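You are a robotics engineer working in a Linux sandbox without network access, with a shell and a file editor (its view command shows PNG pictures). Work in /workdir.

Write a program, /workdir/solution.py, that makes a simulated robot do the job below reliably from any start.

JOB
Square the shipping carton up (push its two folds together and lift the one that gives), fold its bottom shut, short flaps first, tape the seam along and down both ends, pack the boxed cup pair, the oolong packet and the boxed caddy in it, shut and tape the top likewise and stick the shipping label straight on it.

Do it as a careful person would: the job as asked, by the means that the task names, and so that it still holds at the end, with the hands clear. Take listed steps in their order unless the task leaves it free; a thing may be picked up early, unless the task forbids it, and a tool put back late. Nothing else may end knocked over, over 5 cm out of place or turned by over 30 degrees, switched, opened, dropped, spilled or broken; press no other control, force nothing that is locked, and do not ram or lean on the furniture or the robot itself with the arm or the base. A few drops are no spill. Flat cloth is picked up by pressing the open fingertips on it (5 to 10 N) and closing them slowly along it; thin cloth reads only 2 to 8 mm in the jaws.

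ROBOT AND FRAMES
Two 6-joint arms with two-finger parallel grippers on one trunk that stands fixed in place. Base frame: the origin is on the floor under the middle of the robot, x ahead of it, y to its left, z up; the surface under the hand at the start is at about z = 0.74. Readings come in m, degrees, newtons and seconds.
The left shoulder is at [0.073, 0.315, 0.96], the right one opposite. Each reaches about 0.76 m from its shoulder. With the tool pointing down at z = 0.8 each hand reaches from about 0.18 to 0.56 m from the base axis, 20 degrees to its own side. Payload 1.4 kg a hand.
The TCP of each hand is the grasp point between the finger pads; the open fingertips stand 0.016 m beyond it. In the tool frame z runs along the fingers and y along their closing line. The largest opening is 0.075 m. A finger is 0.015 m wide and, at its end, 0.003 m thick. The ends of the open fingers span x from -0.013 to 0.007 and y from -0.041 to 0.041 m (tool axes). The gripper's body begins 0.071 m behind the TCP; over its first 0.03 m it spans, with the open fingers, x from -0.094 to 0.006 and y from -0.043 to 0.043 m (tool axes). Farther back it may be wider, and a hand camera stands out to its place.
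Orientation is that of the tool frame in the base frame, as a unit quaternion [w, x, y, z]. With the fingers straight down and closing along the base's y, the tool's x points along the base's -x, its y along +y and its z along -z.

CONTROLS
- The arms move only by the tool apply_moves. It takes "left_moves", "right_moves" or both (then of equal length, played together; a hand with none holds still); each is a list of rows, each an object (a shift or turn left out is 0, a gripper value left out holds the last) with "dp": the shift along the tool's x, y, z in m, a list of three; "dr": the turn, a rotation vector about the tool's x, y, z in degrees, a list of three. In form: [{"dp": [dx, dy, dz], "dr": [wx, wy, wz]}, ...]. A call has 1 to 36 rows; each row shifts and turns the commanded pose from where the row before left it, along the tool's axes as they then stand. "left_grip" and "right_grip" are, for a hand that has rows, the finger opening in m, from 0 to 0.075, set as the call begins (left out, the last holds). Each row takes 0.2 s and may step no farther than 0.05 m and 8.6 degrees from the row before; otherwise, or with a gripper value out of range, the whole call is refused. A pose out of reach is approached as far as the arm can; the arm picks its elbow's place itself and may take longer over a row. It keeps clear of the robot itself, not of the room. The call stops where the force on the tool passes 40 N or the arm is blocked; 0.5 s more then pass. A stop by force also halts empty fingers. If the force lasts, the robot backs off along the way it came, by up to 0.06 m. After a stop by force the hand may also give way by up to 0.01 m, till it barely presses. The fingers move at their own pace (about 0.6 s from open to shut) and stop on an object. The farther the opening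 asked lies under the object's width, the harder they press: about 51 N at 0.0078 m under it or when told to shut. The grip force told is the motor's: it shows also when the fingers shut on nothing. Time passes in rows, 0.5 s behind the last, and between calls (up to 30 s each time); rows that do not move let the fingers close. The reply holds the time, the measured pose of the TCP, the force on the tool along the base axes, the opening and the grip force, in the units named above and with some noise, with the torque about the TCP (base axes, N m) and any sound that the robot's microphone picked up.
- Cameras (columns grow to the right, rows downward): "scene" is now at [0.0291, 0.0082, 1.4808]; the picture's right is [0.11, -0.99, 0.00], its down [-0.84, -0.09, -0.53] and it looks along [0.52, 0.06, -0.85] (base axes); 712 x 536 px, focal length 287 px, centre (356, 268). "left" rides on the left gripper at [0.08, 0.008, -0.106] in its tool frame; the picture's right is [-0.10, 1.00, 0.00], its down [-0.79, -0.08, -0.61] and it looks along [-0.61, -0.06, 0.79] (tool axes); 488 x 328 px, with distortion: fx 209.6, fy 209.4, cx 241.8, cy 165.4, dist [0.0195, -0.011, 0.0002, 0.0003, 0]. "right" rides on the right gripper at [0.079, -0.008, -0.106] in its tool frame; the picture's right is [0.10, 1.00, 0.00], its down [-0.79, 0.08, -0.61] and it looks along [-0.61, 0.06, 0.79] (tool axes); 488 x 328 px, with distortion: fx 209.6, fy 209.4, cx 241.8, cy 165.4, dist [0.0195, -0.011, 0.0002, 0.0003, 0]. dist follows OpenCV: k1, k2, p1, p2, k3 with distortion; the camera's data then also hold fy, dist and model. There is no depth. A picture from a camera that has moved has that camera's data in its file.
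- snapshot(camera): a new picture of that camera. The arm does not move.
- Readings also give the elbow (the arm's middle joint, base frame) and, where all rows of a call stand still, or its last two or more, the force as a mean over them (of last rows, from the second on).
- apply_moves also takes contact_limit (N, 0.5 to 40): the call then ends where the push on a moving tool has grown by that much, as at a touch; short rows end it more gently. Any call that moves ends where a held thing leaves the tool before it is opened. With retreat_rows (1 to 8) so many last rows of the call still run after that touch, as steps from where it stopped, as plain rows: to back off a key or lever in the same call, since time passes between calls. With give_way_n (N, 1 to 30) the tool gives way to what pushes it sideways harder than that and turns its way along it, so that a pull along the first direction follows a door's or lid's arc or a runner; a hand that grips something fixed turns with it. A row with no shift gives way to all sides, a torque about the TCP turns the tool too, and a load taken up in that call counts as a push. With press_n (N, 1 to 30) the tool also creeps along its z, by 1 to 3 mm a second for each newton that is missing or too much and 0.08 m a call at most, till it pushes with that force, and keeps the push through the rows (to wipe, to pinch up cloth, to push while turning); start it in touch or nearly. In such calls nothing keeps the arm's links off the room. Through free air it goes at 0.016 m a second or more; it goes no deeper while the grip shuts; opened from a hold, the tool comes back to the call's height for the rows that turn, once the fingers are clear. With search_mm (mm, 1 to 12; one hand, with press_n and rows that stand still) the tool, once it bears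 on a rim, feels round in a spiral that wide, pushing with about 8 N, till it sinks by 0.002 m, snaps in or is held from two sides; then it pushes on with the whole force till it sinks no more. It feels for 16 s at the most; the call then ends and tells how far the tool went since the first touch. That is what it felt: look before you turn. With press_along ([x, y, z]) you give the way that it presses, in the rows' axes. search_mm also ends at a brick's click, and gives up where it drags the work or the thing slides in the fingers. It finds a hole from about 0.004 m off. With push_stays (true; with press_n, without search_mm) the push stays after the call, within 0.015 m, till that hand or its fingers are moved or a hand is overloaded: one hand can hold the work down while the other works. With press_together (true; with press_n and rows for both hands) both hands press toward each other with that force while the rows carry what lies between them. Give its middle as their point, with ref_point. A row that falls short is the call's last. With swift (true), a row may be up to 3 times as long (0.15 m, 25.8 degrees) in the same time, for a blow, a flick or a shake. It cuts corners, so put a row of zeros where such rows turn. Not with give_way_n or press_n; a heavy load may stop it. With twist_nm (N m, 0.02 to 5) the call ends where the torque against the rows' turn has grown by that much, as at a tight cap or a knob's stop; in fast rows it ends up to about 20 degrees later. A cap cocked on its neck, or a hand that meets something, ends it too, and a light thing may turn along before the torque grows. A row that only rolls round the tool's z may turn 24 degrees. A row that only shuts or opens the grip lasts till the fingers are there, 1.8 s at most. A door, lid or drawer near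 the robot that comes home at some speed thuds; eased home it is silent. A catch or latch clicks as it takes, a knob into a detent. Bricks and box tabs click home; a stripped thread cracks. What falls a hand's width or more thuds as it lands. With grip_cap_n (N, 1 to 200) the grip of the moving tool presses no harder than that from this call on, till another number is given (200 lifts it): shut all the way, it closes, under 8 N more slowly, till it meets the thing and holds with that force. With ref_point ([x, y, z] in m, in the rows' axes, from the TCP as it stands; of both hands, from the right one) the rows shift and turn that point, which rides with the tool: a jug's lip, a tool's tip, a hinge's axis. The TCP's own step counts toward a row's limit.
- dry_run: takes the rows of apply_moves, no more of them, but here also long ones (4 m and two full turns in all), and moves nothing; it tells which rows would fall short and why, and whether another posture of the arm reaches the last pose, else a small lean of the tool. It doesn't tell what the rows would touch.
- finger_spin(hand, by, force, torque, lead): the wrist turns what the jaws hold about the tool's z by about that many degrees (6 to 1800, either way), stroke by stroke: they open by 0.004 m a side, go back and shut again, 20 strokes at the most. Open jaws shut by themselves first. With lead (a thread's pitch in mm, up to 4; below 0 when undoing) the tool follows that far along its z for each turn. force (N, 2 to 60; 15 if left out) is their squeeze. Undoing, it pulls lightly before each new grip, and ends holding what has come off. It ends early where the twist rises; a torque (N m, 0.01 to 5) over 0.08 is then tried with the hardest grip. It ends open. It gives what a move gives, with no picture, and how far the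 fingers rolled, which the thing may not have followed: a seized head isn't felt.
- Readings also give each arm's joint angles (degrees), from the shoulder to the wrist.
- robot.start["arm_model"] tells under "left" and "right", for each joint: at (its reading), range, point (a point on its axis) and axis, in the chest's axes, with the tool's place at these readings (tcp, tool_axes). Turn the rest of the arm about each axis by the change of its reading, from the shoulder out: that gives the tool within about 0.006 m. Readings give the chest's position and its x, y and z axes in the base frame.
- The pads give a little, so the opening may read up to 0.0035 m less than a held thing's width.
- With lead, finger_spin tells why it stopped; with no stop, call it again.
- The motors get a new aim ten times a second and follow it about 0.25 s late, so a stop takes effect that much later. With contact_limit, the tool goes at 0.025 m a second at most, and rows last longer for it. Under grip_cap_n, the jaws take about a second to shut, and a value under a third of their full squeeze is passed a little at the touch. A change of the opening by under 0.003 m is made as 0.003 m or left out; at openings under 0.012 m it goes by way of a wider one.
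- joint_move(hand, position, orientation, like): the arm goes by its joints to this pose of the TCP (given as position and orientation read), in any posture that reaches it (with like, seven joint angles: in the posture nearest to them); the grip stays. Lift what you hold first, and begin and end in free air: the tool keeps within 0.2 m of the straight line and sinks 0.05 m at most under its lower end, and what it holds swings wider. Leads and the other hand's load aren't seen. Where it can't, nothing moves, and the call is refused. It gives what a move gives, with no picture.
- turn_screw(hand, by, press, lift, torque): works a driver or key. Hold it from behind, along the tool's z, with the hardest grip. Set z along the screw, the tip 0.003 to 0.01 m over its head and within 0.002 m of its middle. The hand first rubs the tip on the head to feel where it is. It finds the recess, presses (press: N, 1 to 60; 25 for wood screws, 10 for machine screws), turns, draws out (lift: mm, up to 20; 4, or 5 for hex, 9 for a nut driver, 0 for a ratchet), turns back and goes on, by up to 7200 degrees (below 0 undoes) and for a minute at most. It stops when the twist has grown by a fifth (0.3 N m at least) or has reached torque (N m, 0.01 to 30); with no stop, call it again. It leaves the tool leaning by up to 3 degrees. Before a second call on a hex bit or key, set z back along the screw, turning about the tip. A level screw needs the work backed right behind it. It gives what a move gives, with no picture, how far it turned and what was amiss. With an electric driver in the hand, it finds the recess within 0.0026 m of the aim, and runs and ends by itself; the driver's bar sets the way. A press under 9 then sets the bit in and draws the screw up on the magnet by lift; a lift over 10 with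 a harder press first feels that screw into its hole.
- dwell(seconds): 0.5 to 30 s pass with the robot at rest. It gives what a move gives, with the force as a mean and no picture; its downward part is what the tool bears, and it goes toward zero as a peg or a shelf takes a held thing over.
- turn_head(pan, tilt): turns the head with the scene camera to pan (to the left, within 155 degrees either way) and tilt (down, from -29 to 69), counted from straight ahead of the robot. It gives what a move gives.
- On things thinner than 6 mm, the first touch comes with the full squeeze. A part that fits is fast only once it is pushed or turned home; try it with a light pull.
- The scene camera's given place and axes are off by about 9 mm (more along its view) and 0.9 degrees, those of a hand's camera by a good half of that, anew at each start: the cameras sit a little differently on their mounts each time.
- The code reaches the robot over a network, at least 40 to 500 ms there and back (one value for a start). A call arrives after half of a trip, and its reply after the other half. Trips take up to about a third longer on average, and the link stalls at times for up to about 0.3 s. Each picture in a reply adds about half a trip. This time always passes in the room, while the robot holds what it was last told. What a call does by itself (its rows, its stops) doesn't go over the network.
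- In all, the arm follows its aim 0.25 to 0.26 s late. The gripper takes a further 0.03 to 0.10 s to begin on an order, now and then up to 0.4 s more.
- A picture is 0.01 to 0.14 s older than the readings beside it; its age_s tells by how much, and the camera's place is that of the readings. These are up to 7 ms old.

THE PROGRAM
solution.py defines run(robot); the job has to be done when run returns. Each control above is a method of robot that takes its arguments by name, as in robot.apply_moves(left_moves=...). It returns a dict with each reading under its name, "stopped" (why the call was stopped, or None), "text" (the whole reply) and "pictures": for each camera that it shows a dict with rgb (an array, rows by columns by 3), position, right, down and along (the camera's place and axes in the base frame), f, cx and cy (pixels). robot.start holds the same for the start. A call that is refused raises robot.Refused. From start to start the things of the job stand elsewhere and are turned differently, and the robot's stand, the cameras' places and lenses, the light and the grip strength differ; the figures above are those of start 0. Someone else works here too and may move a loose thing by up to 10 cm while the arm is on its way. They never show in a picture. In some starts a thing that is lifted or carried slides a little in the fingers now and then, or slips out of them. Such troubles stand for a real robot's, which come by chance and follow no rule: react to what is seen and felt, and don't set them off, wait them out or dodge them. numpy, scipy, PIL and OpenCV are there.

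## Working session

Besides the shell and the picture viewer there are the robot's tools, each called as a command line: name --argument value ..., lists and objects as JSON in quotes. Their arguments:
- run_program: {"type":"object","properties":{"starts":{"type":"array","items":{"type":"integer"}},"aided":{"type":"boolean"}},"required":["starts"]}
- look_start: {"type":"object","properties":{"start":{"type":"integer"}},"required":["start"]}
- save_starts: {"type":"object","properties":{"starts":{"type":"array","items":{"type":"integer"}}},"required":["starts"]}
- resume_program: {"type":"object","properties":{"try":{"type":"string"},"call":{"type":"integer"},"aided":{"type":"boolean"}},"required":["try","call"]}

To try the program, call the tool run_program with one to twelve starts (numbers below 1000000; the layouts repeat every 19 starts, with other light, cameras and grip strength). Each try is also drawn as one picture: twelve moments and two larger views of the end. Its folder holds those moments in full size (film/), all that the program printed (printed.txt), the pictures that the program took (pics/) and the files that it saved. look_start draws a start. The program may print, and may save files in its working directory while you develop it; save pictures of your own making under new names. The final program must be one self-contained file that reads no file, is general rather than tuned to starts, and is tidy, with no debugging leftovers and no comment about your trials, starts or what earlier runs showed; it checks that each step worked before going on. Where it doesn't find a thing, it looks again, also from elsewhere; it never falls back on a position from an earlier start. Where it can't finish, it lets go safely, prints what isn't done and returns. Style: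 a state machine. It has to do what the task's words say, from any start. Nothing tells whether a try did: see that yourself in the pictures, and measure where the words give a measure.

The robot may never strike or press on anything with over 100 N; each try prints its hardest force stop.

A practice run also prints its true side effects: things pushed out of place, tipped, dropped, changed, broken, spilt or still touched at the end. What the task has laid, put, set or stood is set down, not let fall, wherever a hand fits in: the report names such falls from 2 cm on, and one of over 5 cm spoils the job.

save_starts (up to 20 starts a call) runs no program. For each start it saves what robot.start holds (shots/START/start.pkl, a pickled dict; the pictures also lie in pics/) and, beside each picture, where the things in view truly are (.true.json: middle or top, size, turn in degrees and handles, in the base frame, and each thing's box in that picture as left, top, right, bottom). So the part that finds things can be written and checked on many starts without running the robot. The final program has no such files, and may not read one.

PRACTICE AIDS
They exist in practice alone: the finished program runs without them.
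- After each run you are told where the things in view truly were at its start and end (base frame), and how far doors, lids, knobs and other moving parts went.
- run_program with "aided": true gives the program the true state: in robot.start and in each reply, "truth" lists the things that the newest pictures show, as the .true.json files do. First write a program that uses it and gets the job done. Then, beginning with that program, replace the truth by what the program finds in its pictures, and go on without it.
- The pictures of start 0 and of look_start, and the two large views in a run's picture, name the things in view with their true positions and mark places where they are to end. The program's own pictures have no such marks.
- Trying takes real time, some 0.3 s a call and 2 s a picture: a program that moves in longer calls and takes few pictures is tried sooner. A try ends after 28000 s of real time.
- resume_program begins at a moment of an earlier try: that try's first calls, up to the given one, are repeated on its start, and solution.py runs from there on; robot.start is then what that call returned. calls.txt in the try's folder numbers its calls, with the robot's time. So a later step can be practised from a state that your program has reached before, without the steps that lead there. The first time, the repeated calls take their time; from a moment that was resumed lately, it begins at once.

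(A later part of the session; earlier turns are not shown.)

```bash
cd /workdir && cat src/p1* src/p2*
```

```text
"""Set up, pack, tape and label a shipping carton with two arms.

The program first calibrates arms and cameras against each other and maps the table.  A state
machine (class Job) then works through the steps; each state looks, acts, checks its result and
names the next state.  Lengths are in m, angles in degrees, forces in N.  A pose is a pair
(position, rotation matrix) in the base frame.
"""
import collections
import contextlib
import copy
import itertools
import math
import re

import cv2
import numpy as np
from scipy import ndimage
from scipy.linalg import block_diag
from scipy.sparse.csgraph import connected_components
from scipy.spatial.transform import Rotation

# ---------------------------------------------------------------- geometry

HANDS = ('left', 'right')
SIDE = {'left': 1, 'right': -1}
OTHER = {'left': 'right', 'right': 'left'}
TABLE = .74
EYE = np.eye(3)


class Setback(Exception):
    """A step did not work; the state machine looks again and decides how to go on."""
    weight = 1


class Mishap(Setback):
    """A thing was moved or has slipped, which says little about the step."""
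    weight = .3


def vec(*x):
    return np.array(x, float)


def unit(v):
    return np.asarray(v, float) / np.linalg.norm(v)


def sin(a):
    return math.sin(math.radians(a))


def cos(a):
    return math.cos(math.radians(a))


def acos(x):
    return math.degrees(math.acos(min(1, max(-1, x))))


def wrap(a, period=360):
    return (a + period / 2) % period - period / 2


def Rx(a):
    return vec([1, 0, 0], [0, cos(a), -sin(a)], [0, sin(a), cos(a)])


def Ry(a):
    return vec([cos(a), 0, sin(a)], [0, 1, 0], [-sin(a), 0, cos(a)])


def Rz(a):
    return vec([cos(a), -sin(a), 0], [sin(a), cos(a), 0], [0, 0, 1])


def rotvec(R):
    return Rotation.from_matrix(R).as_rotvec(degrees=True)


def rotmat(v):
    return cv2.Rodrigues(np.radians(v))[0]


def heading(v):
    return math.degrees(math.atan2(v[1], v[0]))


def frame(x, y, yaw, z=0.):
    return vec(x, y, z), Rz(yaw)


def on(F, pose):
    """A pose given in the frame F, in the base frame."""
    return F[0] + F[1] @ pose[0], F[1] @ pose[1]


def inverse(F):
    return -F[1].T @ F[0], F[1].T


def shifted(pose, d):
    return pose[0] + d, pose[1]


def raised(pose, dz):
    return shifted(pose, vec(0, 0, dz))


def blend(a, b, n):
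    """n even steps from pose a to pose b."""
    turn = rotvec(a[1].T @ b[1])
    return [(a[0] + (b[0] - a[0]) * k / n, a[1] @ rotmat(turn * k / n)) for k in range(1, n + 1)]


def steps(a, b, step, turn):
    angle = acos((np.trace(a[1].T @ b[1]) - 1) / 2)
    return max(1, math.ceil(max(np.linalg.norm(b[0] - a[0]) / step, angle / turn)))


# ---------------------------------------------------------------- arm model

DOWN = np.diag([-1., 1, -1])
TIP = vec(-.003, 0, .016)
WRIST_TO_TCP = vec(.044, 0, .1663)
UPPER_ARM, FOREARM, WRIST_LINK = .264, vec(-.06, 0, .245), .074
LIMITS = vec([-148, 173], [-88, 118], [2, 175], [-88, 88], [2, 178], [-118, 118])
STIFFNESS = vec(80, 80, 80, 10, 10, 10)        # N m per radian


def pointing(azimuth, tilt):
    """Fingers tilted from straight down toward an azimuth, with the camera on the lower side."""
    return Rz(azimuth) @ Ry(-tilt) @ DOWN


def tips(p, R, point=TIP):
    """The TCP's pose that puts a point of the tool (the fingertips) at p."""
    return np.asarray(p, float) - R @ point, R


# Balls (x, y, z, radius) that cover the links.
FINGER = vec(*[(x, y, z, r) for xs, y, z, r in (((.002, -.008), .001, .012, .004),
                                                ((0, -.016, -.032), .004, -.008, .006),
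                                                ((-.002, -.027, -.052), .008, -.032, .01),
                                                ((-.004, -.04, -.075), .014, -.058, .014)) for x in xs])
PALM = vec(*[(x, y, -.082, .019) for x in (-.074, -.04, -.006) for y in (-.028, .028)], (-.044, 0, -.118, .034))
CAMERA_POST = vec((.02, .01, -.118, .012), (.05, .011, -.117, .011), (.088, .012, -.118, .02))
UPPER = vec(*[(0, 0, z, r) for z, r in ((.09, .046), (.15, .048), (.21, .066), (.264, .064))])
FORE = vec(*[(-.06, 0, z, r) for z, r in ((.03, .042), (.1, .034), (.17, .032), (.245, .04))])
WRIST = vec((0, 0, .03, .034), (0, 0, .074, .036), (-.056, 0, .07, .034))


class Chain:
    """The links and joints of one arm."""

    def __init__(self, hand):
        self.side, self.base, self.limits = SIDE[hand], frame(.06, .3 * SIDE[hand], 0, .96), LIMITS

    def links(self, q):
        """Frames of the upper arm, forearm, wrist link and tool."""
        s = self.side
        R1 = self.base[1] @ Rz(-s * q[0])
        p1, R2 = self.base[0] + .02 * R1[:, 0], R1 @ Ry(q[1])
        p2, R3 = p1 + UPPER_ARM * R2[:, 2], R2 @ Ry(q[2])
        p3, R4 = p2 + R3 @ FOREARM, R3 @ Ry(q[3])
        R = R4 @ Rx(-s * q[4]) @ Ry(q[5]) @ Rx(90 * s)
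        return (p1, R2), (p2, R3), (p3, R4), (p3 + WRIST_LINK * R4[:, 2] + R @ WRIST_TO_TCP, R)

    def fk(self, q):
        return self.links(q)[3]

    def ik(self, pose):
        """Joint angles for a pose, and the margin to the nearest limit (degrees, or mm of reach)."""
        s, (p, R) = self.side, on(inverse(self.base), pose)
        w = p - R @ WRIST_TO_TCP
        azimuth = heading(w)
        M = Rz(-azimuth) @ R @ Rx(-90 * s)
        pitch = (heading((-s * M[2, 1], -s * M[0, 1])) + 60) % 360 - 60
        r, z = math.hypot(w[0], w[1]) - .02 - WRIST_LINK * sin(pitch), w[2] - WRIST_LINK * cos(pitch)
        a, b, d = UPPER_ARM, math.hypot(*FOREARM), math.hypot(r, z)
        bend = acos((d * d - a * a - b * b) / (2 * a * b))
        q2 = heading((z, r)) - heading((a + b * cos(bend), b * sin(bend)))
        q3 = bend + heading((FOREARM[2], -FOREARM[0]))
        q = vec(-s * azimuth, q2, q3, pitch - q2 - q3, acos(M[1, 1]), heading((s * M[1, 2], -s * M[1, 0])))
        return q, min((q - self.limits[:, 0]).min(), (self.limits[:, 1] - q).min(), (a + b - d) * 1000)

    def torques(self, q, force, point):
        """Joint torques of a force at a point of the tool."""
        upper, fore, wrist, tool = self.links(q)
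        s, centre = self.side, wrist[0] + WRIST_LINK * wrist[1][:, 2]
        axes = vec(-s * self.base[1][:, 2], upper[1][:, 1], fore[1][:, 1], wrist[1][:, 1], -s * wrist[1][:, 0],
                   -s * tool[1][:, 2])
        places = vec(self.base[0], upper[0], fore[0], wrist[0], centre, centre)
        return (np.cross(tool[0] + tool[1] @ point - places, force) * axes).sum(1)

    def nearest(self, pose_of, units, need=6, span=8):
        """The pose nearest to pose_of(0, 0) that the arm reaches well."""
        best = None
        for i, j in sorted(itertools.product(range(-span, span + 1), repeat=2), key=lambda k: math.hypot(*k)):
            pose = pose_of(i * units[0], j * units[1])
            margin = self.ik(pose)[1]
            if margin >= need:
                return pose
            if best is None or margin > best[0]:
                best = margin, pose
        return best[1]

    def ball_groups(self, q, width):
        """Balls that cover the arm and its hand, in convex groups."""
        upper, fore, wrist, tool = self.links(q)
        finger = FINGER + (0, width / 2, 0, 0)
        return [placed(F, b) for F, b in ((upper, UPPER), (fore, FORE), (wrist, WRIST), (tool, PALM), (tool, finger),
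                                          (tool, finger * (1, -1, 1, 1)), (tool, CAMERA_POST * (1, self.side, 1, 1)))]


def placed(F, spheres):
    out = spheres.copy()
    out[:, :3] = F[0] + spheres[:, :3] @ F[1].T
    return out


def box(F, low, high):
    """An obstacle: the box between two corners given in the frame F."""
    low, high = vec(*low), vec(*high)
    return F[0] + F[1] @ (low + high) / 2, F[1], (high - low) / 2


def corners(obstacle):
    centre, axes, half = obstacle
    return centre + vec(*itertools.product((-1, 1), repeat=3)) * half @ axes.T


class Room:
    """Obstacles: boxes, and perhaps a function that gives the distance of points from further ones."""

    def __init__(self, boxes, field=None):
        self.boxes, self.field = boxes, field
        self.centres, self.axes, self.halves = (np.array(x) for x in zip(*boxes))

    def __add__(self, boxes):
        return Room(self.boxes + boxes, self.field)

    def gap(self, spheres):
        """The least distance of balls from the obstacles."""
        d = np.abs((spheres[None, :, :3] - self.centres[:, None]) @ self.axes) - self.halves[:, None]
        d = (np.sqrt((np.maximum(d, 0) ** 2).sum(2)) + np.minimum(d.max(2), 0)).min(0)
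        return ((np.minimum(d, self.field(spheres[:, :3])) if self.field else d) - spheres[:, 3]).min()


def ball_gap(a, b):
    return (np.linalg.norm(a[:, None, :3] - b[None, :, :3], axis=2) - a[:, None, 3] - b[None, :, 3]).min()

# ---------------------------------------------------------------- arm control

BASE = frame(0, 0, 0)
PLATE = box(BASE, (-.2, -.56, .8), (.178, .56, .862))
BODY = Room([PLATE, box(BASE, (-.06, -.028, .8), (.002, .028, 1.6))])
SAG = vec(0, 1.3, .2, 3, 7, 0)                 # degrees that a link droops for each metre of lever
TABLE_TOP = box(BASE, (-1, -1, 0), (1, 1, TABLE))
REST = vec(-35, -20, 120, 70, 90, 0)


class Arm(Chain):
    """What is known about one arm: where it is meant to be, and how it errs."""

    def __init__(self, name):
        super().__init__(name)
        self.name, self.nominal = name, Chain(name)
        self.offset = np.zeros(6)              # true minus read joint angles
        self.backlash = vec(.18, .03, .03, .02, .07, .03)
        self.friction = vec(.35, 1.3, .95, .9, .85, .85)   # degrees that a joint trails its command
        self.lead = np.zeros(6)                # the way that each joint last turned, -1 to 1
        self.trim = np.zeros(6)
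        self.push = np.zeros(3)
        self.point = TIP                       # where on the tool the push acts
        self.load = None                       # balls that cover what the hand holds
        self.weight = 0.                       # the part of its weight that the arm bears
        self.read = self.width = self.opening = self.aim = self.command = None

    def error(self, q):
        return self.offset - self.backlash * self.lead + SAG * self.torques(q, (0, 0, -1), (-.04, 0, -.13))

    @property
    def q(self):
        return self.read + self.error(self.read)

    @property
    def pose(self):
        return self.fk(self.q)

    def balls(self, q=None):
        q = self.q if q is None else q
        held = [] if self.load is None else [placed(self.fk(q), self.load)]
        return np.vstack(self.ball_groups(q, max(self.width, self.opening)) + held)

    def rebase(self):
        """Go on from where the arm has come to rest."""
        self.aim, self.command, self.push = self.pose, self.nominal.fk(self.read), np.zeros(3)

    def command_for(self, q, before, push):
        """The pose to command so that the arm truly stands at q and pushes as asked."""
        self.lead += (np.sign(q - before) - self.lead) * np.minimum(1, abs(q - before) / .12)
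        torques = self.torques(q, push, self.point)
        if self.load is not None:
            torques += self.torques(q, (0, 0, self.weight), self.load[:, :3].mean(0))
        q = q - self.error(q) + self.lead * self.friction + self.trim + np.degrees(torques / STIFFNESS)
        return self.nominal.fk(np.clip(q, LIMITS[:, 0] + .5, LIMITS[:, 1] - .5))


class Arms:
    """Moves both arms to true poses, with feed-forward for friction, backlash and pushes."""

    def __init__(self, robot):
        self.robot = robot
        self.arm = {h: Arm(h) for h in HANDS}
        self.heard, self.stopped, self.slipped = [], None, False
        self.note(robot.start)
        for arm in self.arm.values():
            arm.opening = arm.width
            arm.rebase()

    def __getitem__(self, hand):
        return self.arm[hand]

    def note(self, reply):
        for h, arm in self.arm.items():
            arm.read, arm.width = np.delete(reply[h + '_joint angles'], 2), reply[h + '_width']
        for sounds in re.findall(r'heard: (.*)', reply['text']):
            self.heard += re.findall(r'\w+', sounds)
        return reply

    def wait(self, seconds):
        self.note(self.robot.dwell(seconds=seconds))

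    def play(self, paths, grip=None, push=None, hold=1, **options):
        """Run equally long lists of poses; pushes are ramped over them.  False if cut short."""
        count, push = len(next(iter(paths.values()))), push or {}
        rows = {h: [self[h].command] for h in paths}
        before = {h: self[h].ik(self[h].aim)[0] for h in paths}
        for k in [*range(count)] + [count - 1] * hold:
            goal = {}
            for h, path in paths.items():
                arm, (q, margin) = self[h], self[h].ik(path[k])
                if margin < -4:
                    raise Setback(f'a pose is out of the {h} arm\'s reach')
                force = arm.push + (push.get(h, arm.push) - arm.push) * (k + 1) / count
                goal[h], before[h] = arm.command_for(q, before[h], force), q
            n = max(steps(rows[h][-1], goal[h], .049, 8.5) for h in paths)
            for h in paths:
                rows[h] += blend(rows[h][-1], goal[h], n)
        for h, path in paths.items():
            self[h].aim, self[h].push = path[-1], vec(*push.get(h, self[h].push))
            self[h].opening = (grip or {}).get(h, self[h].opening)
        if not options:
            rows = {h: rows.get(h, [self[h].command] * max(map(len, rows.values()))) for h in HANDS}
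        for h, width in (grip or {}).items():
            options[h + '_grip'] = float(width)
        return self.send({h: r[1:] for h, r in rows.items()}, options)

    def send(self, rows, options):
        self.stopped = None
        while left := len(next(iter(rows.values()))):
            size, call = math.ceil(left / math.ceil(left / 36)), dict(options)
            for h, path in rows.items():
                call[h + '_moves'] = [{'dp': (a[1].T @ (b[0] - a[0])).tolist(), 'dr': rotvec(a[1].T @ b[1]).tolist()}
                                      for a, b in zip([self[h].command] + path, path[:size])]
                self[h].command = path[size - 1]
            reply = self.note(self.robot.apply_moves(**call))
            if 'held thing' in (reply['stopped'] or ''):
                self.slipped = True
                k = min(size, int(re.search(r'in row (\d+)', reply['text']).group(1))) - 1
                here = {h: self[h].nominal.fk(self[h].read) for h in rows}
                n = max(steps(here[h], rows[h][k], .02, 5) for h in rows)
                for h in rows:
                    self[h].command, rows[h] = here[h], blend(here[h], rows[h][k], n) + rows[h][k + 1:]
            elif reply['stopped'] or 'out of reach' in reply['text']:
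                self.stopped = reply['stopped'] or 'out of reach'
                for h in rows:
                    self[h].rebase()
                return False
            else:
                rows = {h: path[size:] for h, path in rows.items()}
        return True

    def go(self, *waypoints, step=.012, turn=6, rows=1, **how):
        """Straight moves through waypoints, each a dict of poses by hand."""
        paths = {h: [self[h].aim] for h in waypoints[0]}
        for way in waypoints:
            n = max(rows, *(steps(paths[h][-1], way[h], step, turn) for h in paths))
            for h, path in paths.items():
                path += blend(path[-1], way[h], n)
        return self.play({h: path[1:] for h, path in paths.items()}, **how)

    def move(self, hand, *poses, grip=None, push=None, **how):
        """The same for one hand; without poses it stays where it is."""
        return self.go(*[{hand: pose} for pose in poses or [self[hand].aim]], grip=None if grip is None else {hand: grip},
                       push=None if push is None else {hand: push}, **how)

    def stay(self, rows=3, grip=None, push=None, **how):
        """Change the grip or the push on the spot."""
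        return self.go({h: self[h].aim for h in {**(grip or {}), **(push or {})}}, rows=rows, grip=grip, push=push, **how)

    def settle(self, *hands):
        """Take out what the joints still lack of their aim."""
        for h in hands:
            arm = self[h]
            error = arm.ik(arm.aim)[0] - arm.q
            error *= abs(error) > (.15, .35, .2, .3, .3, .3)
            arm.trim = np.clip(arm.trim + np.where(error * arm.lead > 0, 1, .5) * error, -1.5, 1.5)
            arm.lead = np.where(error != 0, np.sign(error), arm.lead)
        self.go({h: self[h].aim for h in hands})

    def route(self, hand, goal, room, other, clearance=.018):
        """Joint angles along a free way to the goal (two trees grown toward each other), or None."""
        arm, rng, room = self[hand], np.random.default_rng(0), room + [TABLE_TOP]

        def space(spheres):
            return min(room.gap(spheres), BODY.gap(spheres[5:]), ball_gap(spheres, other) - .01)

        start = arm.ik(arm.aim)[0]
        ends = [(arm.balls(q), space(arm.balls(q))) for q in (start, goal)]
        if ends[1][1] < -.02:
            return None

        def free(q):
            spheres = arm.balls(q)
            return space(spheres) >= min(clearance, *(g - .003 + .15 * abs(spheres - s).max() for s, g in ends))

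        def line(a, b):
            return np.linspace(a, b, 2 + int(abs((b - a) * (2, 2, 1.5, 1, 1, .7)).max() / 3))[1:]

        def grow(tree, target):
            way = min(tree, key=lambda w: np.linalg.norm(w[-1] - target))
            points = line(way[-1], target)
            reached = list(itertools.takewhile(free, points))
            if reached:
                tree.append(way + [reached[-1]])
            return len(reached) == len(points)

        trees, (p0, R0), (p1, R1) = [[[start]], [[goal]]], arm.aim, arm.fk(goal)
        targets = [goal] + [arm.ik((p + d, R))[0] for d in vec((0, 0, .04), (0, 0, .09), (0, .06 * SIDE[hand], .05))
                            for p, R in ((p0, R0), (p1, R1))]
        low = np.maximum(arm.limits[:, 0] + 1, (-45, -45, 0, -90, 0, -180))
        for k in range(300):
            target = targets[k] if k < len(targets) else rng.normal((start + goal + REST) / 3, (25, 20, 20, 35, 30, 40))
            if all([grow(tree, np.clip(target, low, arm.limits[:, 1] - 1)) for tree in trees]):
                way = trees[0][-1] + trees[1][-1][-2::-1]
                out = [start]
                while len(way) > 1:
                    far = next((i for i in range(len(way) - 1, 1, -1) if all(map(free, line(way[0], way[i])))), 1)
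                    out, way = out + list(line(way[0], way[far])), way[far:]
                return out
        return None

    def travel(self, goals, room, grip=None):
        """Bring hands to poses through free air, together where that is safe."""
        for h, width in (grip or {}).items():
            self[h].opening = width
        q = {h: self[h].ik(pose)[0] for h, pose in goals.items()}
        for order in itertools.permutations(goals):
            ways, at = {}, {h: self[h].q for h in HANDS}
            for h in order:
                ways[h] = self.route(h, q[h], room, self[OTHER[h]].balls(at[OTHER[h]]))
                at[h] = q[h]
            if None not in ways.values():
                break
        else:
            raise Setback('there is no free way for the arm')
        legs = [{h: way} for h, way in ways.items()]
        if len(legs) == 2:
            n = max(map(len, ways.values()))
            both = {h: way + way[-1:] * (n - len(way)) for h, way in ways.items()}
            gaps = [ball_gap(self['left'].balls(a), self['right'].balls(b)) for a, b in zip(both['left'], both['right'])]
            if min(gaps) >= min(.03, gaps[0], gaps[-1]):
                legs = [both]
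        for leg in legs:
            for h in leg:
                self[h].trim = np.zeros(6)
            paths = {h: [self[h].fk(x) for x in way[1:-1][1::2] + way[-1:]] for h, way in leg.items()}
            if not self.play(paths, {h: w for h, w in (grip or {}).items() if h in leg}, {h: np.zeros(3) for h in leg}):
                raise Setback('the arm was stopped on its way: ' + self.stopped)

    def park(self, room, hands=HANDS):
        self.travel({h: self[h].fk(REST) for h in hands}, room)
```

```bash
cd /workdir && cat src/p4* src/p5*
```

```text
# ---------------------------------------------------------------- things and how they are found

# hue, its tolerance, and the saturations at which a pixel begins to count and counts fully
TINTS = {'card': (55, 30, .06, .24), 'tape': (58, 14, .4, .52), 'gun': (42, 26, .36, .54), 'red': (24, 18, .3, .5),
         'blue': (-110, 35, .12, .32), 'green': (160, 55, .06, .22), 'yellow': (78, 12, .2, .48)}
BLEED = .001                                   # a colour ends so far inside a thing's outline


def ramp(x, low, high):
    return np.clip((x - low) / (high - low), 0, 1)


def tinted(view, tint):
    """How much each pixel of a view has a colour, from 0 to 1."""
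    if tint not in view.tints:
        r, g, b = colour = (view.rgb / view.white).transpose(2, 0, 1)
        value, warmth = colour.max(0), (r + g) / 2 - b
        saturation = np.hypot(r - g, warmth) / (value + .05)
        if tint in TINTS:
            hue, tolerance, low, high = TINTS[tint]
            off = abs(wrap(np.degrees(np.arctan2(warmth, r - g)) - hue))
            image = ramp(off, tolerance + 4, tolerance - 4) * ramp(saturation, low, high)
        else:
            image = (ramp(value, .72, .45) * ramp(saturation, .4, .3) if tint == 'dark' else
                     ramp(value, .5, .85) * ramp(saturation, .2, .1))
        view.tints[tint] = image.astype(np.float32)
    return view.tints[tint]


OCTANTS = np.array(list(itertools.product((False, True), repeat=3)))


def cuboid(low, high):
    return np.where(OCTANTS, high, low)


def drum(x, y, radius, low, high):
    return vec(*[(x + radius * cos(a), y + radius * sin(a), z) for a in range(0, 360, 20) for z in (low, high)])


class Thing:
    """Convex solids of one colour, with a pose and perhaps some angles that give their shape."""

    def __init__(self, name, tint, pose, parts=(), shape=()):
        self.name, self.tint, self.pose, self.fixed_parts, self.shape = name, tint, pose, parts, vec(*shape)

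    def parts(self):
        return self.fixed_parts

    def solids(self):
        return [self.pose[0] + part @ self.pose[1].T for part in self.parts()]

    def boxes(self):
        return [box(self.pose, part.min(0), part.max(0)) for part in self.parts()]

    def dots(self):
        """Points spread over it, as balls of no size in its own frame."""
        grids = [middle + vec(*itertools.product(*[np.linspace(-h, h, 1 + math.ceil(h / .02)) if h > .003 else (0,)
                                                   for h in half])) @ axes.T for middle, axes, half in self.at(BASE).boxes()]
        return np.pad(np.vstack(grids), ((0, 0), (0, 1)))

    def at(self, pose, shape=None):
        other = copy.copy(self)
        other.pose, other.shape = pose, self.shape if shape is None else vec(*shape)
        return other

    def varied(self, x):
        return self.at(nudged(self.pose, x), self.shape + x[6:])

    @property
    def yaw(self):
        return wrap(heading(self.pose[1][:, 1]) - 90)

    def play(self):
        """How far each angle of its shape may be off."""
        return ()

    def on_table(self, shift, turn):
        """The spread (mm and degrees) of a thing that can only slide and turn on the table."""
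        up = np.round(abs(self.pose[1][2]))
        return np.r_[shift * (1 - up), turn * up, self.play()]


def outline(view, solids, blocked):
    """Points on the visible outline: weights of the solids' corners, and outward directions in the picture."""
    points = np.vstack(solids)
    pixels, near = view.pixels(points).astype(np.float32), view.depth(points) < .03
    mixes, normals, first, unit_rows = [], [], 0, np.eye(len(points))
    for solid in solids:
        hull = first + cv2.convexHull(pixels[first:first + len(solid)], returnPoints=False)[:, 0]
        first += len(solid)
        for i, j in zip(hull, np.roll(hull, -1)):
            along = pixels[j] - pixels[i]
            length = np.linalg.norm(along)
            if length > 2 and not near[i] and not near[j]:
                n = int(min(30, 1 + length / 4))
                t = (np.arange(n)[:, None] + .5) / n
                mixes.append((1 - t) * unit_rows[i] + t * unit_rows[j])
                normals += [(along[1] / length, -along[0] / length)] * n
    if not mixes:
        return np.zeros((0, len(points))), np.zeros((0, 2))
    mixes, normals = np.vstack(mixes), np.array(normals)
    at = view.pixels(mixes @ points)
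    keep = ((at > 4) & (at < vec(*blocked.shape[::-1]) - 5)).all(1)
    keep &= view.sample((view.cover(solids) | blocked).astype(np.float32), at + 3 * normals) < .1
    keep &= view.sample(blocked.astype(np.float32), at - 3 * normals) < .1
    return mixes[keep], normals[keep]


def edges(view, tint, at, normals, reach, blocked):
    """How far along each normal the colour ends (pixels), and whether it does."""
    n = int(np.clip(reach.max(), 2, 40))
    offsets = np.arange(-n - 4, n + 5)
    lines = at[:, None] + offsets[:, None] * normals[:, None]
    level, gone = view.sample(tinted(view, tint), lines), view.sample(blocked.astype(np.float32), lines)
    fall = ndimage.correlate1d(level, vec(.2, .4, .4, 0, -.4, -.4, -.2))
    fall[ndimage.maximum_filter1d(gone, 7) > .1] = 0
    worth = (fall * (1 - .4 * (offsets / np.maximum(reach, 2)[:, None]) ** 2))[:, 4:-4]
    rows, k = np.arange(len(at)), worth.argmax(1) + 4
    a, b, c = fall[rows, k - 1], fall[rows, k], fall[rows, k + 1]
    return offsets[k] + np.clip((a - c) / np.minimum(2 * (a - 2 * b + c), -1e-6), -.7, .7), worth.max(1) > .3


def fit(thing, views, spread, others=(), reach=.02):
    """Move a thing, within a spread, so that its outline meets the edges of its colour in the views.

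    The result tells in .seen how many points of its outline are in view, and in .match what share of them fit.
    """
    free = np.flatnonzero(spread)
    basis, x = np.diag(spread)[free], np.zeros(len(free))
    hidden = [view.hidden | view.cover([s for other in others for s in other.solids()]) for view in views]
    for limit in np.geomspace(reach, .004, 7):
        now = thing.varied(x @ basis)
        solids = now.solids()
        points = np.vstack(solids)
        slopes = np.array([np.vstack(thing.varied((x + d) @ basis).solids()) - points for d in .01 * np.eye(len(x))])
        J, r, seen, met = [np.zeros((0, len(x)))], [np.zeros(0)], 0, 0
        for view, blocked in zip(views, hidden):
            mixes, normals = outline(view, solids, blocked)
            if len(mixes) < 6:
                continue
            places = mixes @ points
            at, scale = view.pixels(places), view.focal[0] / view.depth(places)
            off, found = edges(view, thing.tint, at - BLEED * scale[:, None] * normals, normals, limit * scale, blocked)
            noise = (.5 + .001 * scale) * math.sqrt(1 + len(at) / 25)
            J.append((((view.pixels(places + mixes @ slopes) - at) * normals).sum(2).T / .01 / noise[:, None])[found])
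            r.append(np.c_[off / noise, np.maximum(1, .4 * limit * scale) / noise][found].ravel())
            seen, met = seen + len(at), met + (found & (abs(off) < 1 + .002 * scale)).sum()
        J, (r, bound), step = np.vstack(J), np.concatenate(r).reshape(-1, 2).T, np.zeros(len(x))
        for _ in range(4):
            weighted = J.T / (1 + ((r - J @ step) / bound) ** 2)
            step = np.linalg.solve(weighted @ J + np.eye(len(x)), weighted @ r - x)
        x += step
    now = thing.varied(x @ basis)
    now.seen, now.match = seen, met / max(seen, 1)
    return now


def overlap(thing, view, others=()):
    """What share of a thing's visible pixels have its colour, and what share of it is visible."""
    whole = view.cover(thing.solids())
    visible = whole & ~view.hidden & ~view.cover([s for other in others for s in other.solids()])
    return tinted(view, thing.tint)[visible].sum() / max(visible.sum(), 1), visible.sum() / max(whole.sum(), 1)


CELL, MAP_CORNER, MAP_SIZE = .005, vec(-.2, -1), (240, 400)
GRID = np.dstack(np.indices(MAP_SIZE)) * CELL + MAP_CORNER


def top_view(view, image, height=TABLE):
    """A picture as a map of the level plane at some height."""
    return view.sample(image.astype(np.float32), view.pixels(np.dstack([GRID, np.full(MAP_SIZE, height)])))


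def patches(view, tint, height, least, others=()):
    """Patches of a colour within reach, as rectangles at a height: (middle, length, width, heading of the length)."""
    mask = (tinted(view, tint) > .5) & ~view.hidden & ~view.cover([s for other in others for s in other.solids()])
    labels, _ = ndimage.label(ndimage.binary_opening(ndimage.binary_fill_holes(ndimage.binary_closing(mask)), np.ones((3, 3))))
    for k, window in enumerate(ndimage.find_objects(labels), 1):
        pixels = np.argwhere(labels[window] == k)[:, ::-1] + (window[1].start, window[0].start)
        points = view.at_height(pixels, height)
        if len(pixels) * (view.depth(points).mean() / view.focal[0]) ** 2 > least:
            middle, (a, b), angle = cv2.minAreaRect(points[:, :2].astype(np.float32))
            if math.hypot(*middle) < 1:
                yield vec(*middle, height), max(a, b), min(a, b), angle if a > b else angle + 90


class Carton(Thing):
    """Four walls around the z axis, whose bottom flaps are at +z.

    Its shape: the angle between the walls, then how far each flap is bent in, at the bottom and at the top,
    in the order left, right (short ones), +x, -x (long ones).
    """
    U, V, WALL, FLAP, BOARD = .1, .07, .048, .072, .0035

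    def __init__(self, pose):
        super().__init__('carton', 'card', pose, shape=[2] + [0] * 8)
        self.taped = 0                         # how many of its two seams are taped

    def play(self):
        return vec(1 if self.taped else 6, *[6 * (self.taped <= end) for end in (0, 1) for _ in range(4)]) * (not self.flat)

    def varied(self, x):
        """As it is squared up, the middle of a lying carton rises."""
        other = super().varied(x)
        other.pose = raised(other.pose, round(abs(self.pose[1][2, 0])) * self.V * (sin(other.shape[0]) - sin(self.shape[0])))
        return other

    def panels(self):
        """The frames of the walls and then the flaps (x outward, y along the hinge, z from it), and their half widths."""
        side = vec(sin(self.shape[0]), -cos(self.shape[0]), 0)
        walls = []
        for middle, along, half in (((0, self.U, 0), -side, self.V), ((0, -self.U, 0), side, self.V),
                                    (self.V * side, (0, 1, 0), self.U), (-self.V * side, (0, -1, 0), self.U)):
            R = Rz(heading(along) - 90)
            walls.append(((middle + R[:, 0] * self.BOARD / 2, R), half))
        return walls + [(on(F, (vec(0, 0, end * (self.WALL - self.BOARD * (half == self.V))), Rx(90 - 90 * end) @ Ry(-bend))),
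                         half - .0015) for end, bends in zip((1, -1), self.shape[1:].reshape(2, 4))
                        for (F, half), bend in zip(walls, bends)]

    def extents(self):
        t = self.BOARD / 2
        return [(F, (-t, -half, -self.WALL * (k < 4)), (t, half, self.WALL if k < 4 else self.FLAP))
                for k, (F, half) in enumerate(self.panels())]

    def parts(self):
        plates = [F[0] + cuboid(low, high) @ F[1].T for F, low, high in self.extents()]
        return [np.vstack(plates[:4])] + plates[4:]

    def boxes(self):
        return [box(on(self.pose, F), low, high) for F, low, high in self.extents()]

    def near_side(self, view):
        """The walls and flaps that stand between a camera and the inside."""
        eye = on(inverse(self.pose), view.pose)[0]
        return Thing(self.name, self.tint, self.pose, [F[0] + cuboid(low, high) @ F[1].T for F, low, high in self.extents()
                                                       if (eye - F[0]) @ F[1][:, 0] > 0])

    @property
    def flat(self):
        return self.shape[0] < 25


def find_carton(view, others):
    guesses = [Carton((middle, Rz(wrap(angle + 90, 180)) @ Ry(-90)))
               for middle, _, _, angle in patches(view, 'card', TABLE + .006, .04, others)]
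    return best_of(guesses, view, others)


def best_of(guesses, view, others, need=.55):
    """The guess that fits a view best, or None."""
    found = [fit(guess, [view], guess.on_table(20, 15), others) for guess in guesses]
    scores = [thing.match * (thing.seen > 12) * min(1, overlap(thing, view, others)[0] / .6) for thing in found]
    return found[np.argmax(scores)] if max(scores, default=0) > need else None


GOODS = {'boxed cup pair': ('blue', (.104, .054, .038)), 'oolong packet': ('green', (.088, .05, .034)),
         'boxed caddy': ('yellow', (.054, .054, .04))}


def find_good(name, view, others):
    tint, size = GOODS[name]
    size = vec(*size)
    guesses = [Thing(name, tint, frame(*middle[:2], angle + turn, TABLE + size[2] / 2), [cuboid(-size / 2, size / 2)])
               for middle, length, _, angle in patches(view, tint, TABLE + size[2] / 2, .3 * size[0] * size[1], others)
               if length < 2 * size[0] + .02 for turn in (0, -30, 30)]
    return best_of(guesses, view, others)


class Gun(Thing):
    """The tape gun.  Its frame is at the roller, with x away from the handle and z along the roller."""
    HEIGHT = .029
    ROLL, HANDLE = drum(-.104, .0595, .053, -.0255, .0255), cuboid((-.294, .023, -.0155), (-.165, .043, .0155))

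    def __init__(self, pose):
        super().__init__('tape gun', 'gun', pose, [self.ROLL, self.HANDLE])

    def boxes(self):
        roll = [box(on(self.pose, frame(-.104, .0595, a)), (-.046, -.027, -.026), (.046, .027, .026)) for a in (0, 60, 120)]
        return roll + [super().boxes()[1], box(self.pose, (-.165, -.008, -.029), (.012, .03, .026))]


def find_gun(view, others):
    guesses = []
    for roll, across, _, _ in patches(view, 'red', TABLE + 2 * Gun.HEIGHT, .002, others):
        for handle, length, _, _ in patches(view, 'red', TABLE + .04, .001, others):
            if across < .1 and .06 < length < .16 and .08 < np.linalg.norm(roll - handle) < .18:
                R = Rz(heading(roll - handle) - heading(Gun.ROLL.mean(0) - Gun.HANDLE.mean(0)))
                guesses.append(Gun((vec(*(roll - R @ Gun.ROLL.mean(0))[:2], TABLE + Gun.HEIGHT), R)))
    return best_of(guesses, view, others)


def tape_share(views, F, rows):
    """What share of some rows across a seam shows tape; F has its y along the seam and its z out of the face."""
    across, marks = vec(-.058, -.052, -.046, -.008, 0, .008, .046, .052, .058), np.full(len(rows), np.nan)
    points = F[0] + vec(*[[(x, y, 0) for x in across] for y in rows]) @ F[1].T
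    for view in sorted(views, key=lambda v: unit(v.pose[0] - F[0]) @ F[1][:, 2] / v.depth(F[0])):
        if unit(view.pose[0] - F[0]) @ F[1][:, 2] > .25:
            pixels = view.pixels(points)
            r, _, b = view.sample((view.rgb / view.white).astype(np.float32), pixels).transpose(2, 0, 1)
            orange, inside = 1 - b / (r + .01), ((pixels > 2) & (pixels < vec(*view.hidden.shape[::-1]) - 3)).all((1, 2))
            seen = inside & (view.sample(view.hidden.astype(np.float32), pixels).max(1) < .1)
            marks[seen] = (np.median(orange[:, 3:6], 1) - np.median(orange[:, abs(across) > .04], 1))[seen]
    marks = marks[~np.isnan(marks)]
    return (marks > .1).mean() if len(marks) else 0


# The feeder's frame is at the middle of the label that it offers, with x away from the label's free end.
LABEL_HEIGHT = .075
FEEDER, LABEL = cuboid((-.017, -.06, -LABEL_HEIGHT), (.092, .06, 0)), cuboid((-.05, -.031, 0), (.05, .031, .0003))


def find_feeder(view, others):
    """Looks for a white label on a dark top."""
    dark = top_view(view, tinted(view, 'dark') * ~view.hidden, TABLE + LABEL_HEIGHT)
    white = top_view(view, tinted(view, 'white') * ~view.hidden, TABLE + LABEL_HEIGHT)
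    best = -1, None
    for yaw in range(-60, 61, 10):
        x, y = np.tensordot(Rz(yaw)[:2, :2].T, np.mgrid[-22:23, -22:23] * CELL, 1)
        label = (abs(x) < .045) & (abs(y) < .027)
        top = (x > -.02) & (x < .088) & (abs(y) < .056) & ((x > .055) | (abs(y) > .035))
        score = np.minimum(cv2.filter2D(dark, -1, top / top.sum()), cv2.filter2D(white, -1, label / label.sum()) + .15)
        if score.max() > best[0]:
            place = MAP_CORNER + CELL * vec(*np.unravel_index(score.argmax(), score.shape))
            best = score.max(), frame(*place, yaw, TABLE + LABEL_HEIGHT)
    return best_of([Thing('label feeder', 'dark', best[1], [FEEDER])], view, others, .3) if best[0] > .75 else None


def label_on(feeder):
    return Thing('label', 'white', feeder.pose, [LABEL])


def find_near(thing, view, others):
    """Looks for a thing of known shape that may have been moved along the table."""
    worth = (2 * tinted(view, thing.tint) - 1) * ~view.hidden * ~view.cover([s for other in others for s in other.solids()])
    solids, shifts = [s - thing.pose[0] for s in thing.solids()], np.arange(-.125, .13, .025)
    moves = [(thing.pose[0] + (x, y, 0), Rz(turn)) for x in shifts for y in shifts for turn in (-40, -20, 0, 20, 40)]
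    moves.sort(key=lambda m: -worth[view.cover([m[0] + s @ m[1].T for s in solids])].sum())
    return best_of([thing.at((p, R @ thing.pose[1])) for p, R in moves[:3]], view, others, .45)

# ---------------------------------------------------------------- the map of the bench

CLUTTER_TOP = TABLE + .075


def cells(points):
    return tuple(np.clip(np.round((points[..., :2] - MAP_CORNER) / CELL).astype(int), 0, np.subtract(MAP_SIZE, 1)).T)


def boards(points):
    """Boxes round the upright boards (the leaflets) among points."""
    points = points[(points[:, 2] > CLUTTER_TOP + .015) & (points[:, 2] < 1.1)]
    _, groups = connected_components(np.linalg.norm(points[:, None, :2] - points[:, :2], axis=2) < .07)
    for group in (points[groups == k] for k in np.flatnonzero(np.bincount(groups) >= 10)):
        for limit in (.03, .012, .006):
            middle = group.mean(0)
            normal = np.linalg.svd(group - middle, full_matrices=False)[2][2]
            group = group[abs((group - middle) @ normal) <= max(limit, np.median(abs((group - middle) @ normal)))]
        normal *= np.sign(normal[:2] @ middle[:2])
        R = Rz(heading(normal)) @ Ry(-math.degrees(math.asin(normal[2])))
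        if R[2, 2] > .8:
            along, up = (group - middle) @ R[:, 1], (vec(TABLE, 1.04) - middle[2]) / R[2, 2]
            yield box((middle, R), (-.003, along.min() - .025, up[0]), (.05, along.max() + .025, up[1]))


class Bench:
    """The table, what stands fast on it, and the things of the job."""

    def __init__(self, eyes, views, points):
        self.things, scene = {}, views[0]
        for name in ('tape gun', *GOODS, 'carton', 'label feeder'):
            found = (self.search(name, view) for view in views)
            self.things[name] = next(filter(None, found), None)
            if self.things[name] is None:
                raise Setback(f'the {name} is nowhere to be seen')
        F = self.levelling(views)
        eyes.reframe(F, views)
        for name, thing in self.things.items():
            self.things[name] = fit(thing, views, thing.on_table(20, 15), self.others(name), .015)
        wall = box(self.things['label feeder'].pose, (.11, -2, -1), (.3, 2, 1))
        self.fixed = [wall, *boards(F[0] + points @ F[1].T)]
        self.find_table(scene)
        self.find_clutter(scene)

    def others(self, *names):
        """The things that may hide the named ones."""
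        return [thing for name, thing in self.things.items()
                if thing and name not in names and not (name == 'carton' and thing.flat)]

    def search(self, name, view):
        others = self.others(name)
        if name in GOODS:
            return find_good(name, view, others)
        return {'carton': find_carton, 'tape gun': find_gun, 'label feeder': find_feeder}[name](view, others)

    def levelling(self, views):
        """The change of frame that puts the things' feet on a level table."""
        rows, errors = [], []
        for name, thing in self.things.items():
            found = fit(thing, views, np.r_[20, 20, 20, thing.on_table(0, 15)[3:]], self.others(name))
            x, y, z = np.vstack(found.solids()).mean(0)
            weight = found.match * (.3 if name == 'label feeder' else 1)
            rows.append(weight * vec(1, y, .45 - x))
            errors.append(weight * (thing.pose[0][2] - found.pose[0][2]))
        rows = np.array(rows)
        lift, *turn = np.linalg.solve(rows.T @ rows + np.diag((.002, .002, .002)), rows.T @ errors)
        R, pivot = rotmat(np.degrees((*turn, 0))), vec(.45, 0, TABLE)
        return pivot + (0, 0, lift) - R @ pivot, R

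    def find_table(self, scene):
        """How far inside the table's edge each cell of the map lies, up to the feeder."""
        place, R = self.things['label feeder'].pose
        white = (top_view(scene, tinted(scene, 'white') * ~scene.hidden) > .5) & ((GRID - place[:2]) @ R[:2, 0] < 0)
        labels, _ = ndimage.label(ndimage.binary_opening(white, iterations=2))
        large = np.bincount(labels[labels > 0]) > .15 * (labels > 0).sum()
        hull = cv2.convexHull(np.argwhere(large[labels])[:, ::-1].astype(np.int32))
        table = cv2.fillConvexPoly(np.zeros(MAP_SIZE, np.uint8), hull, 1)
        self.inside = (ndimage.distance_transform_edt(table) - ndimage.distance_transform_edt(1 - table)) * CELL

    def find_clutter(self, scene):
        """How far each cell of the map lies from things that are no part of the job."""
        grey = (scene.rgb / scene.white).mean(2).astype(np.float32)
        rough = cv2.morphologyEx(cv2.GaussianBlur(grey, (0, 0), .8), cv2.MORPH_GRADIENT, np.ones((3, 3))) > .13
        known = scene.cover([corners(b) for b in self.room().boxes[1:] + [PLATE]])
        strange = (rough | (tinted(scene, 'white') < .6) | scene.hidden) & ~ndimage.binary_dilation(known, iterations=6)
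        wood = top_view(scene, (grey > .5) & (tinted(scene, 'card') > .5)) > .5
        clutter = (top_view(scene, strange) > .5) & ((self.inside > .015) | wood)
        clutter = ndimage.binary_opening(ndimage.binary_closing(clutter, iterations=2), iterations=1)
        labels, _ = ndimage.label(clutter)
        clutter &= np.bincount(labels.ravel())[labels] * CELL ** 2 > .0008
        clutter |= (self.inside < 0) & (abs(GRID[..., 1]) > .5)
        self.free = ndimage.distance_transform_edt(~clutter) * CELL

    def clutter_distance(self, points):
        return np.hypot(self.free[cells(points)], np.maximum(points[:, 2] - CLUTTER_TOP, 0))

    def room(self, *without):
        """All obstacles but the table, without some things."""
        things = [thing for name, thing in self.things.items() if thing and name not in without]
        return Room(self.fixed + [b for thing in things for b in thing.boxes()], self.clutter_distance)
```

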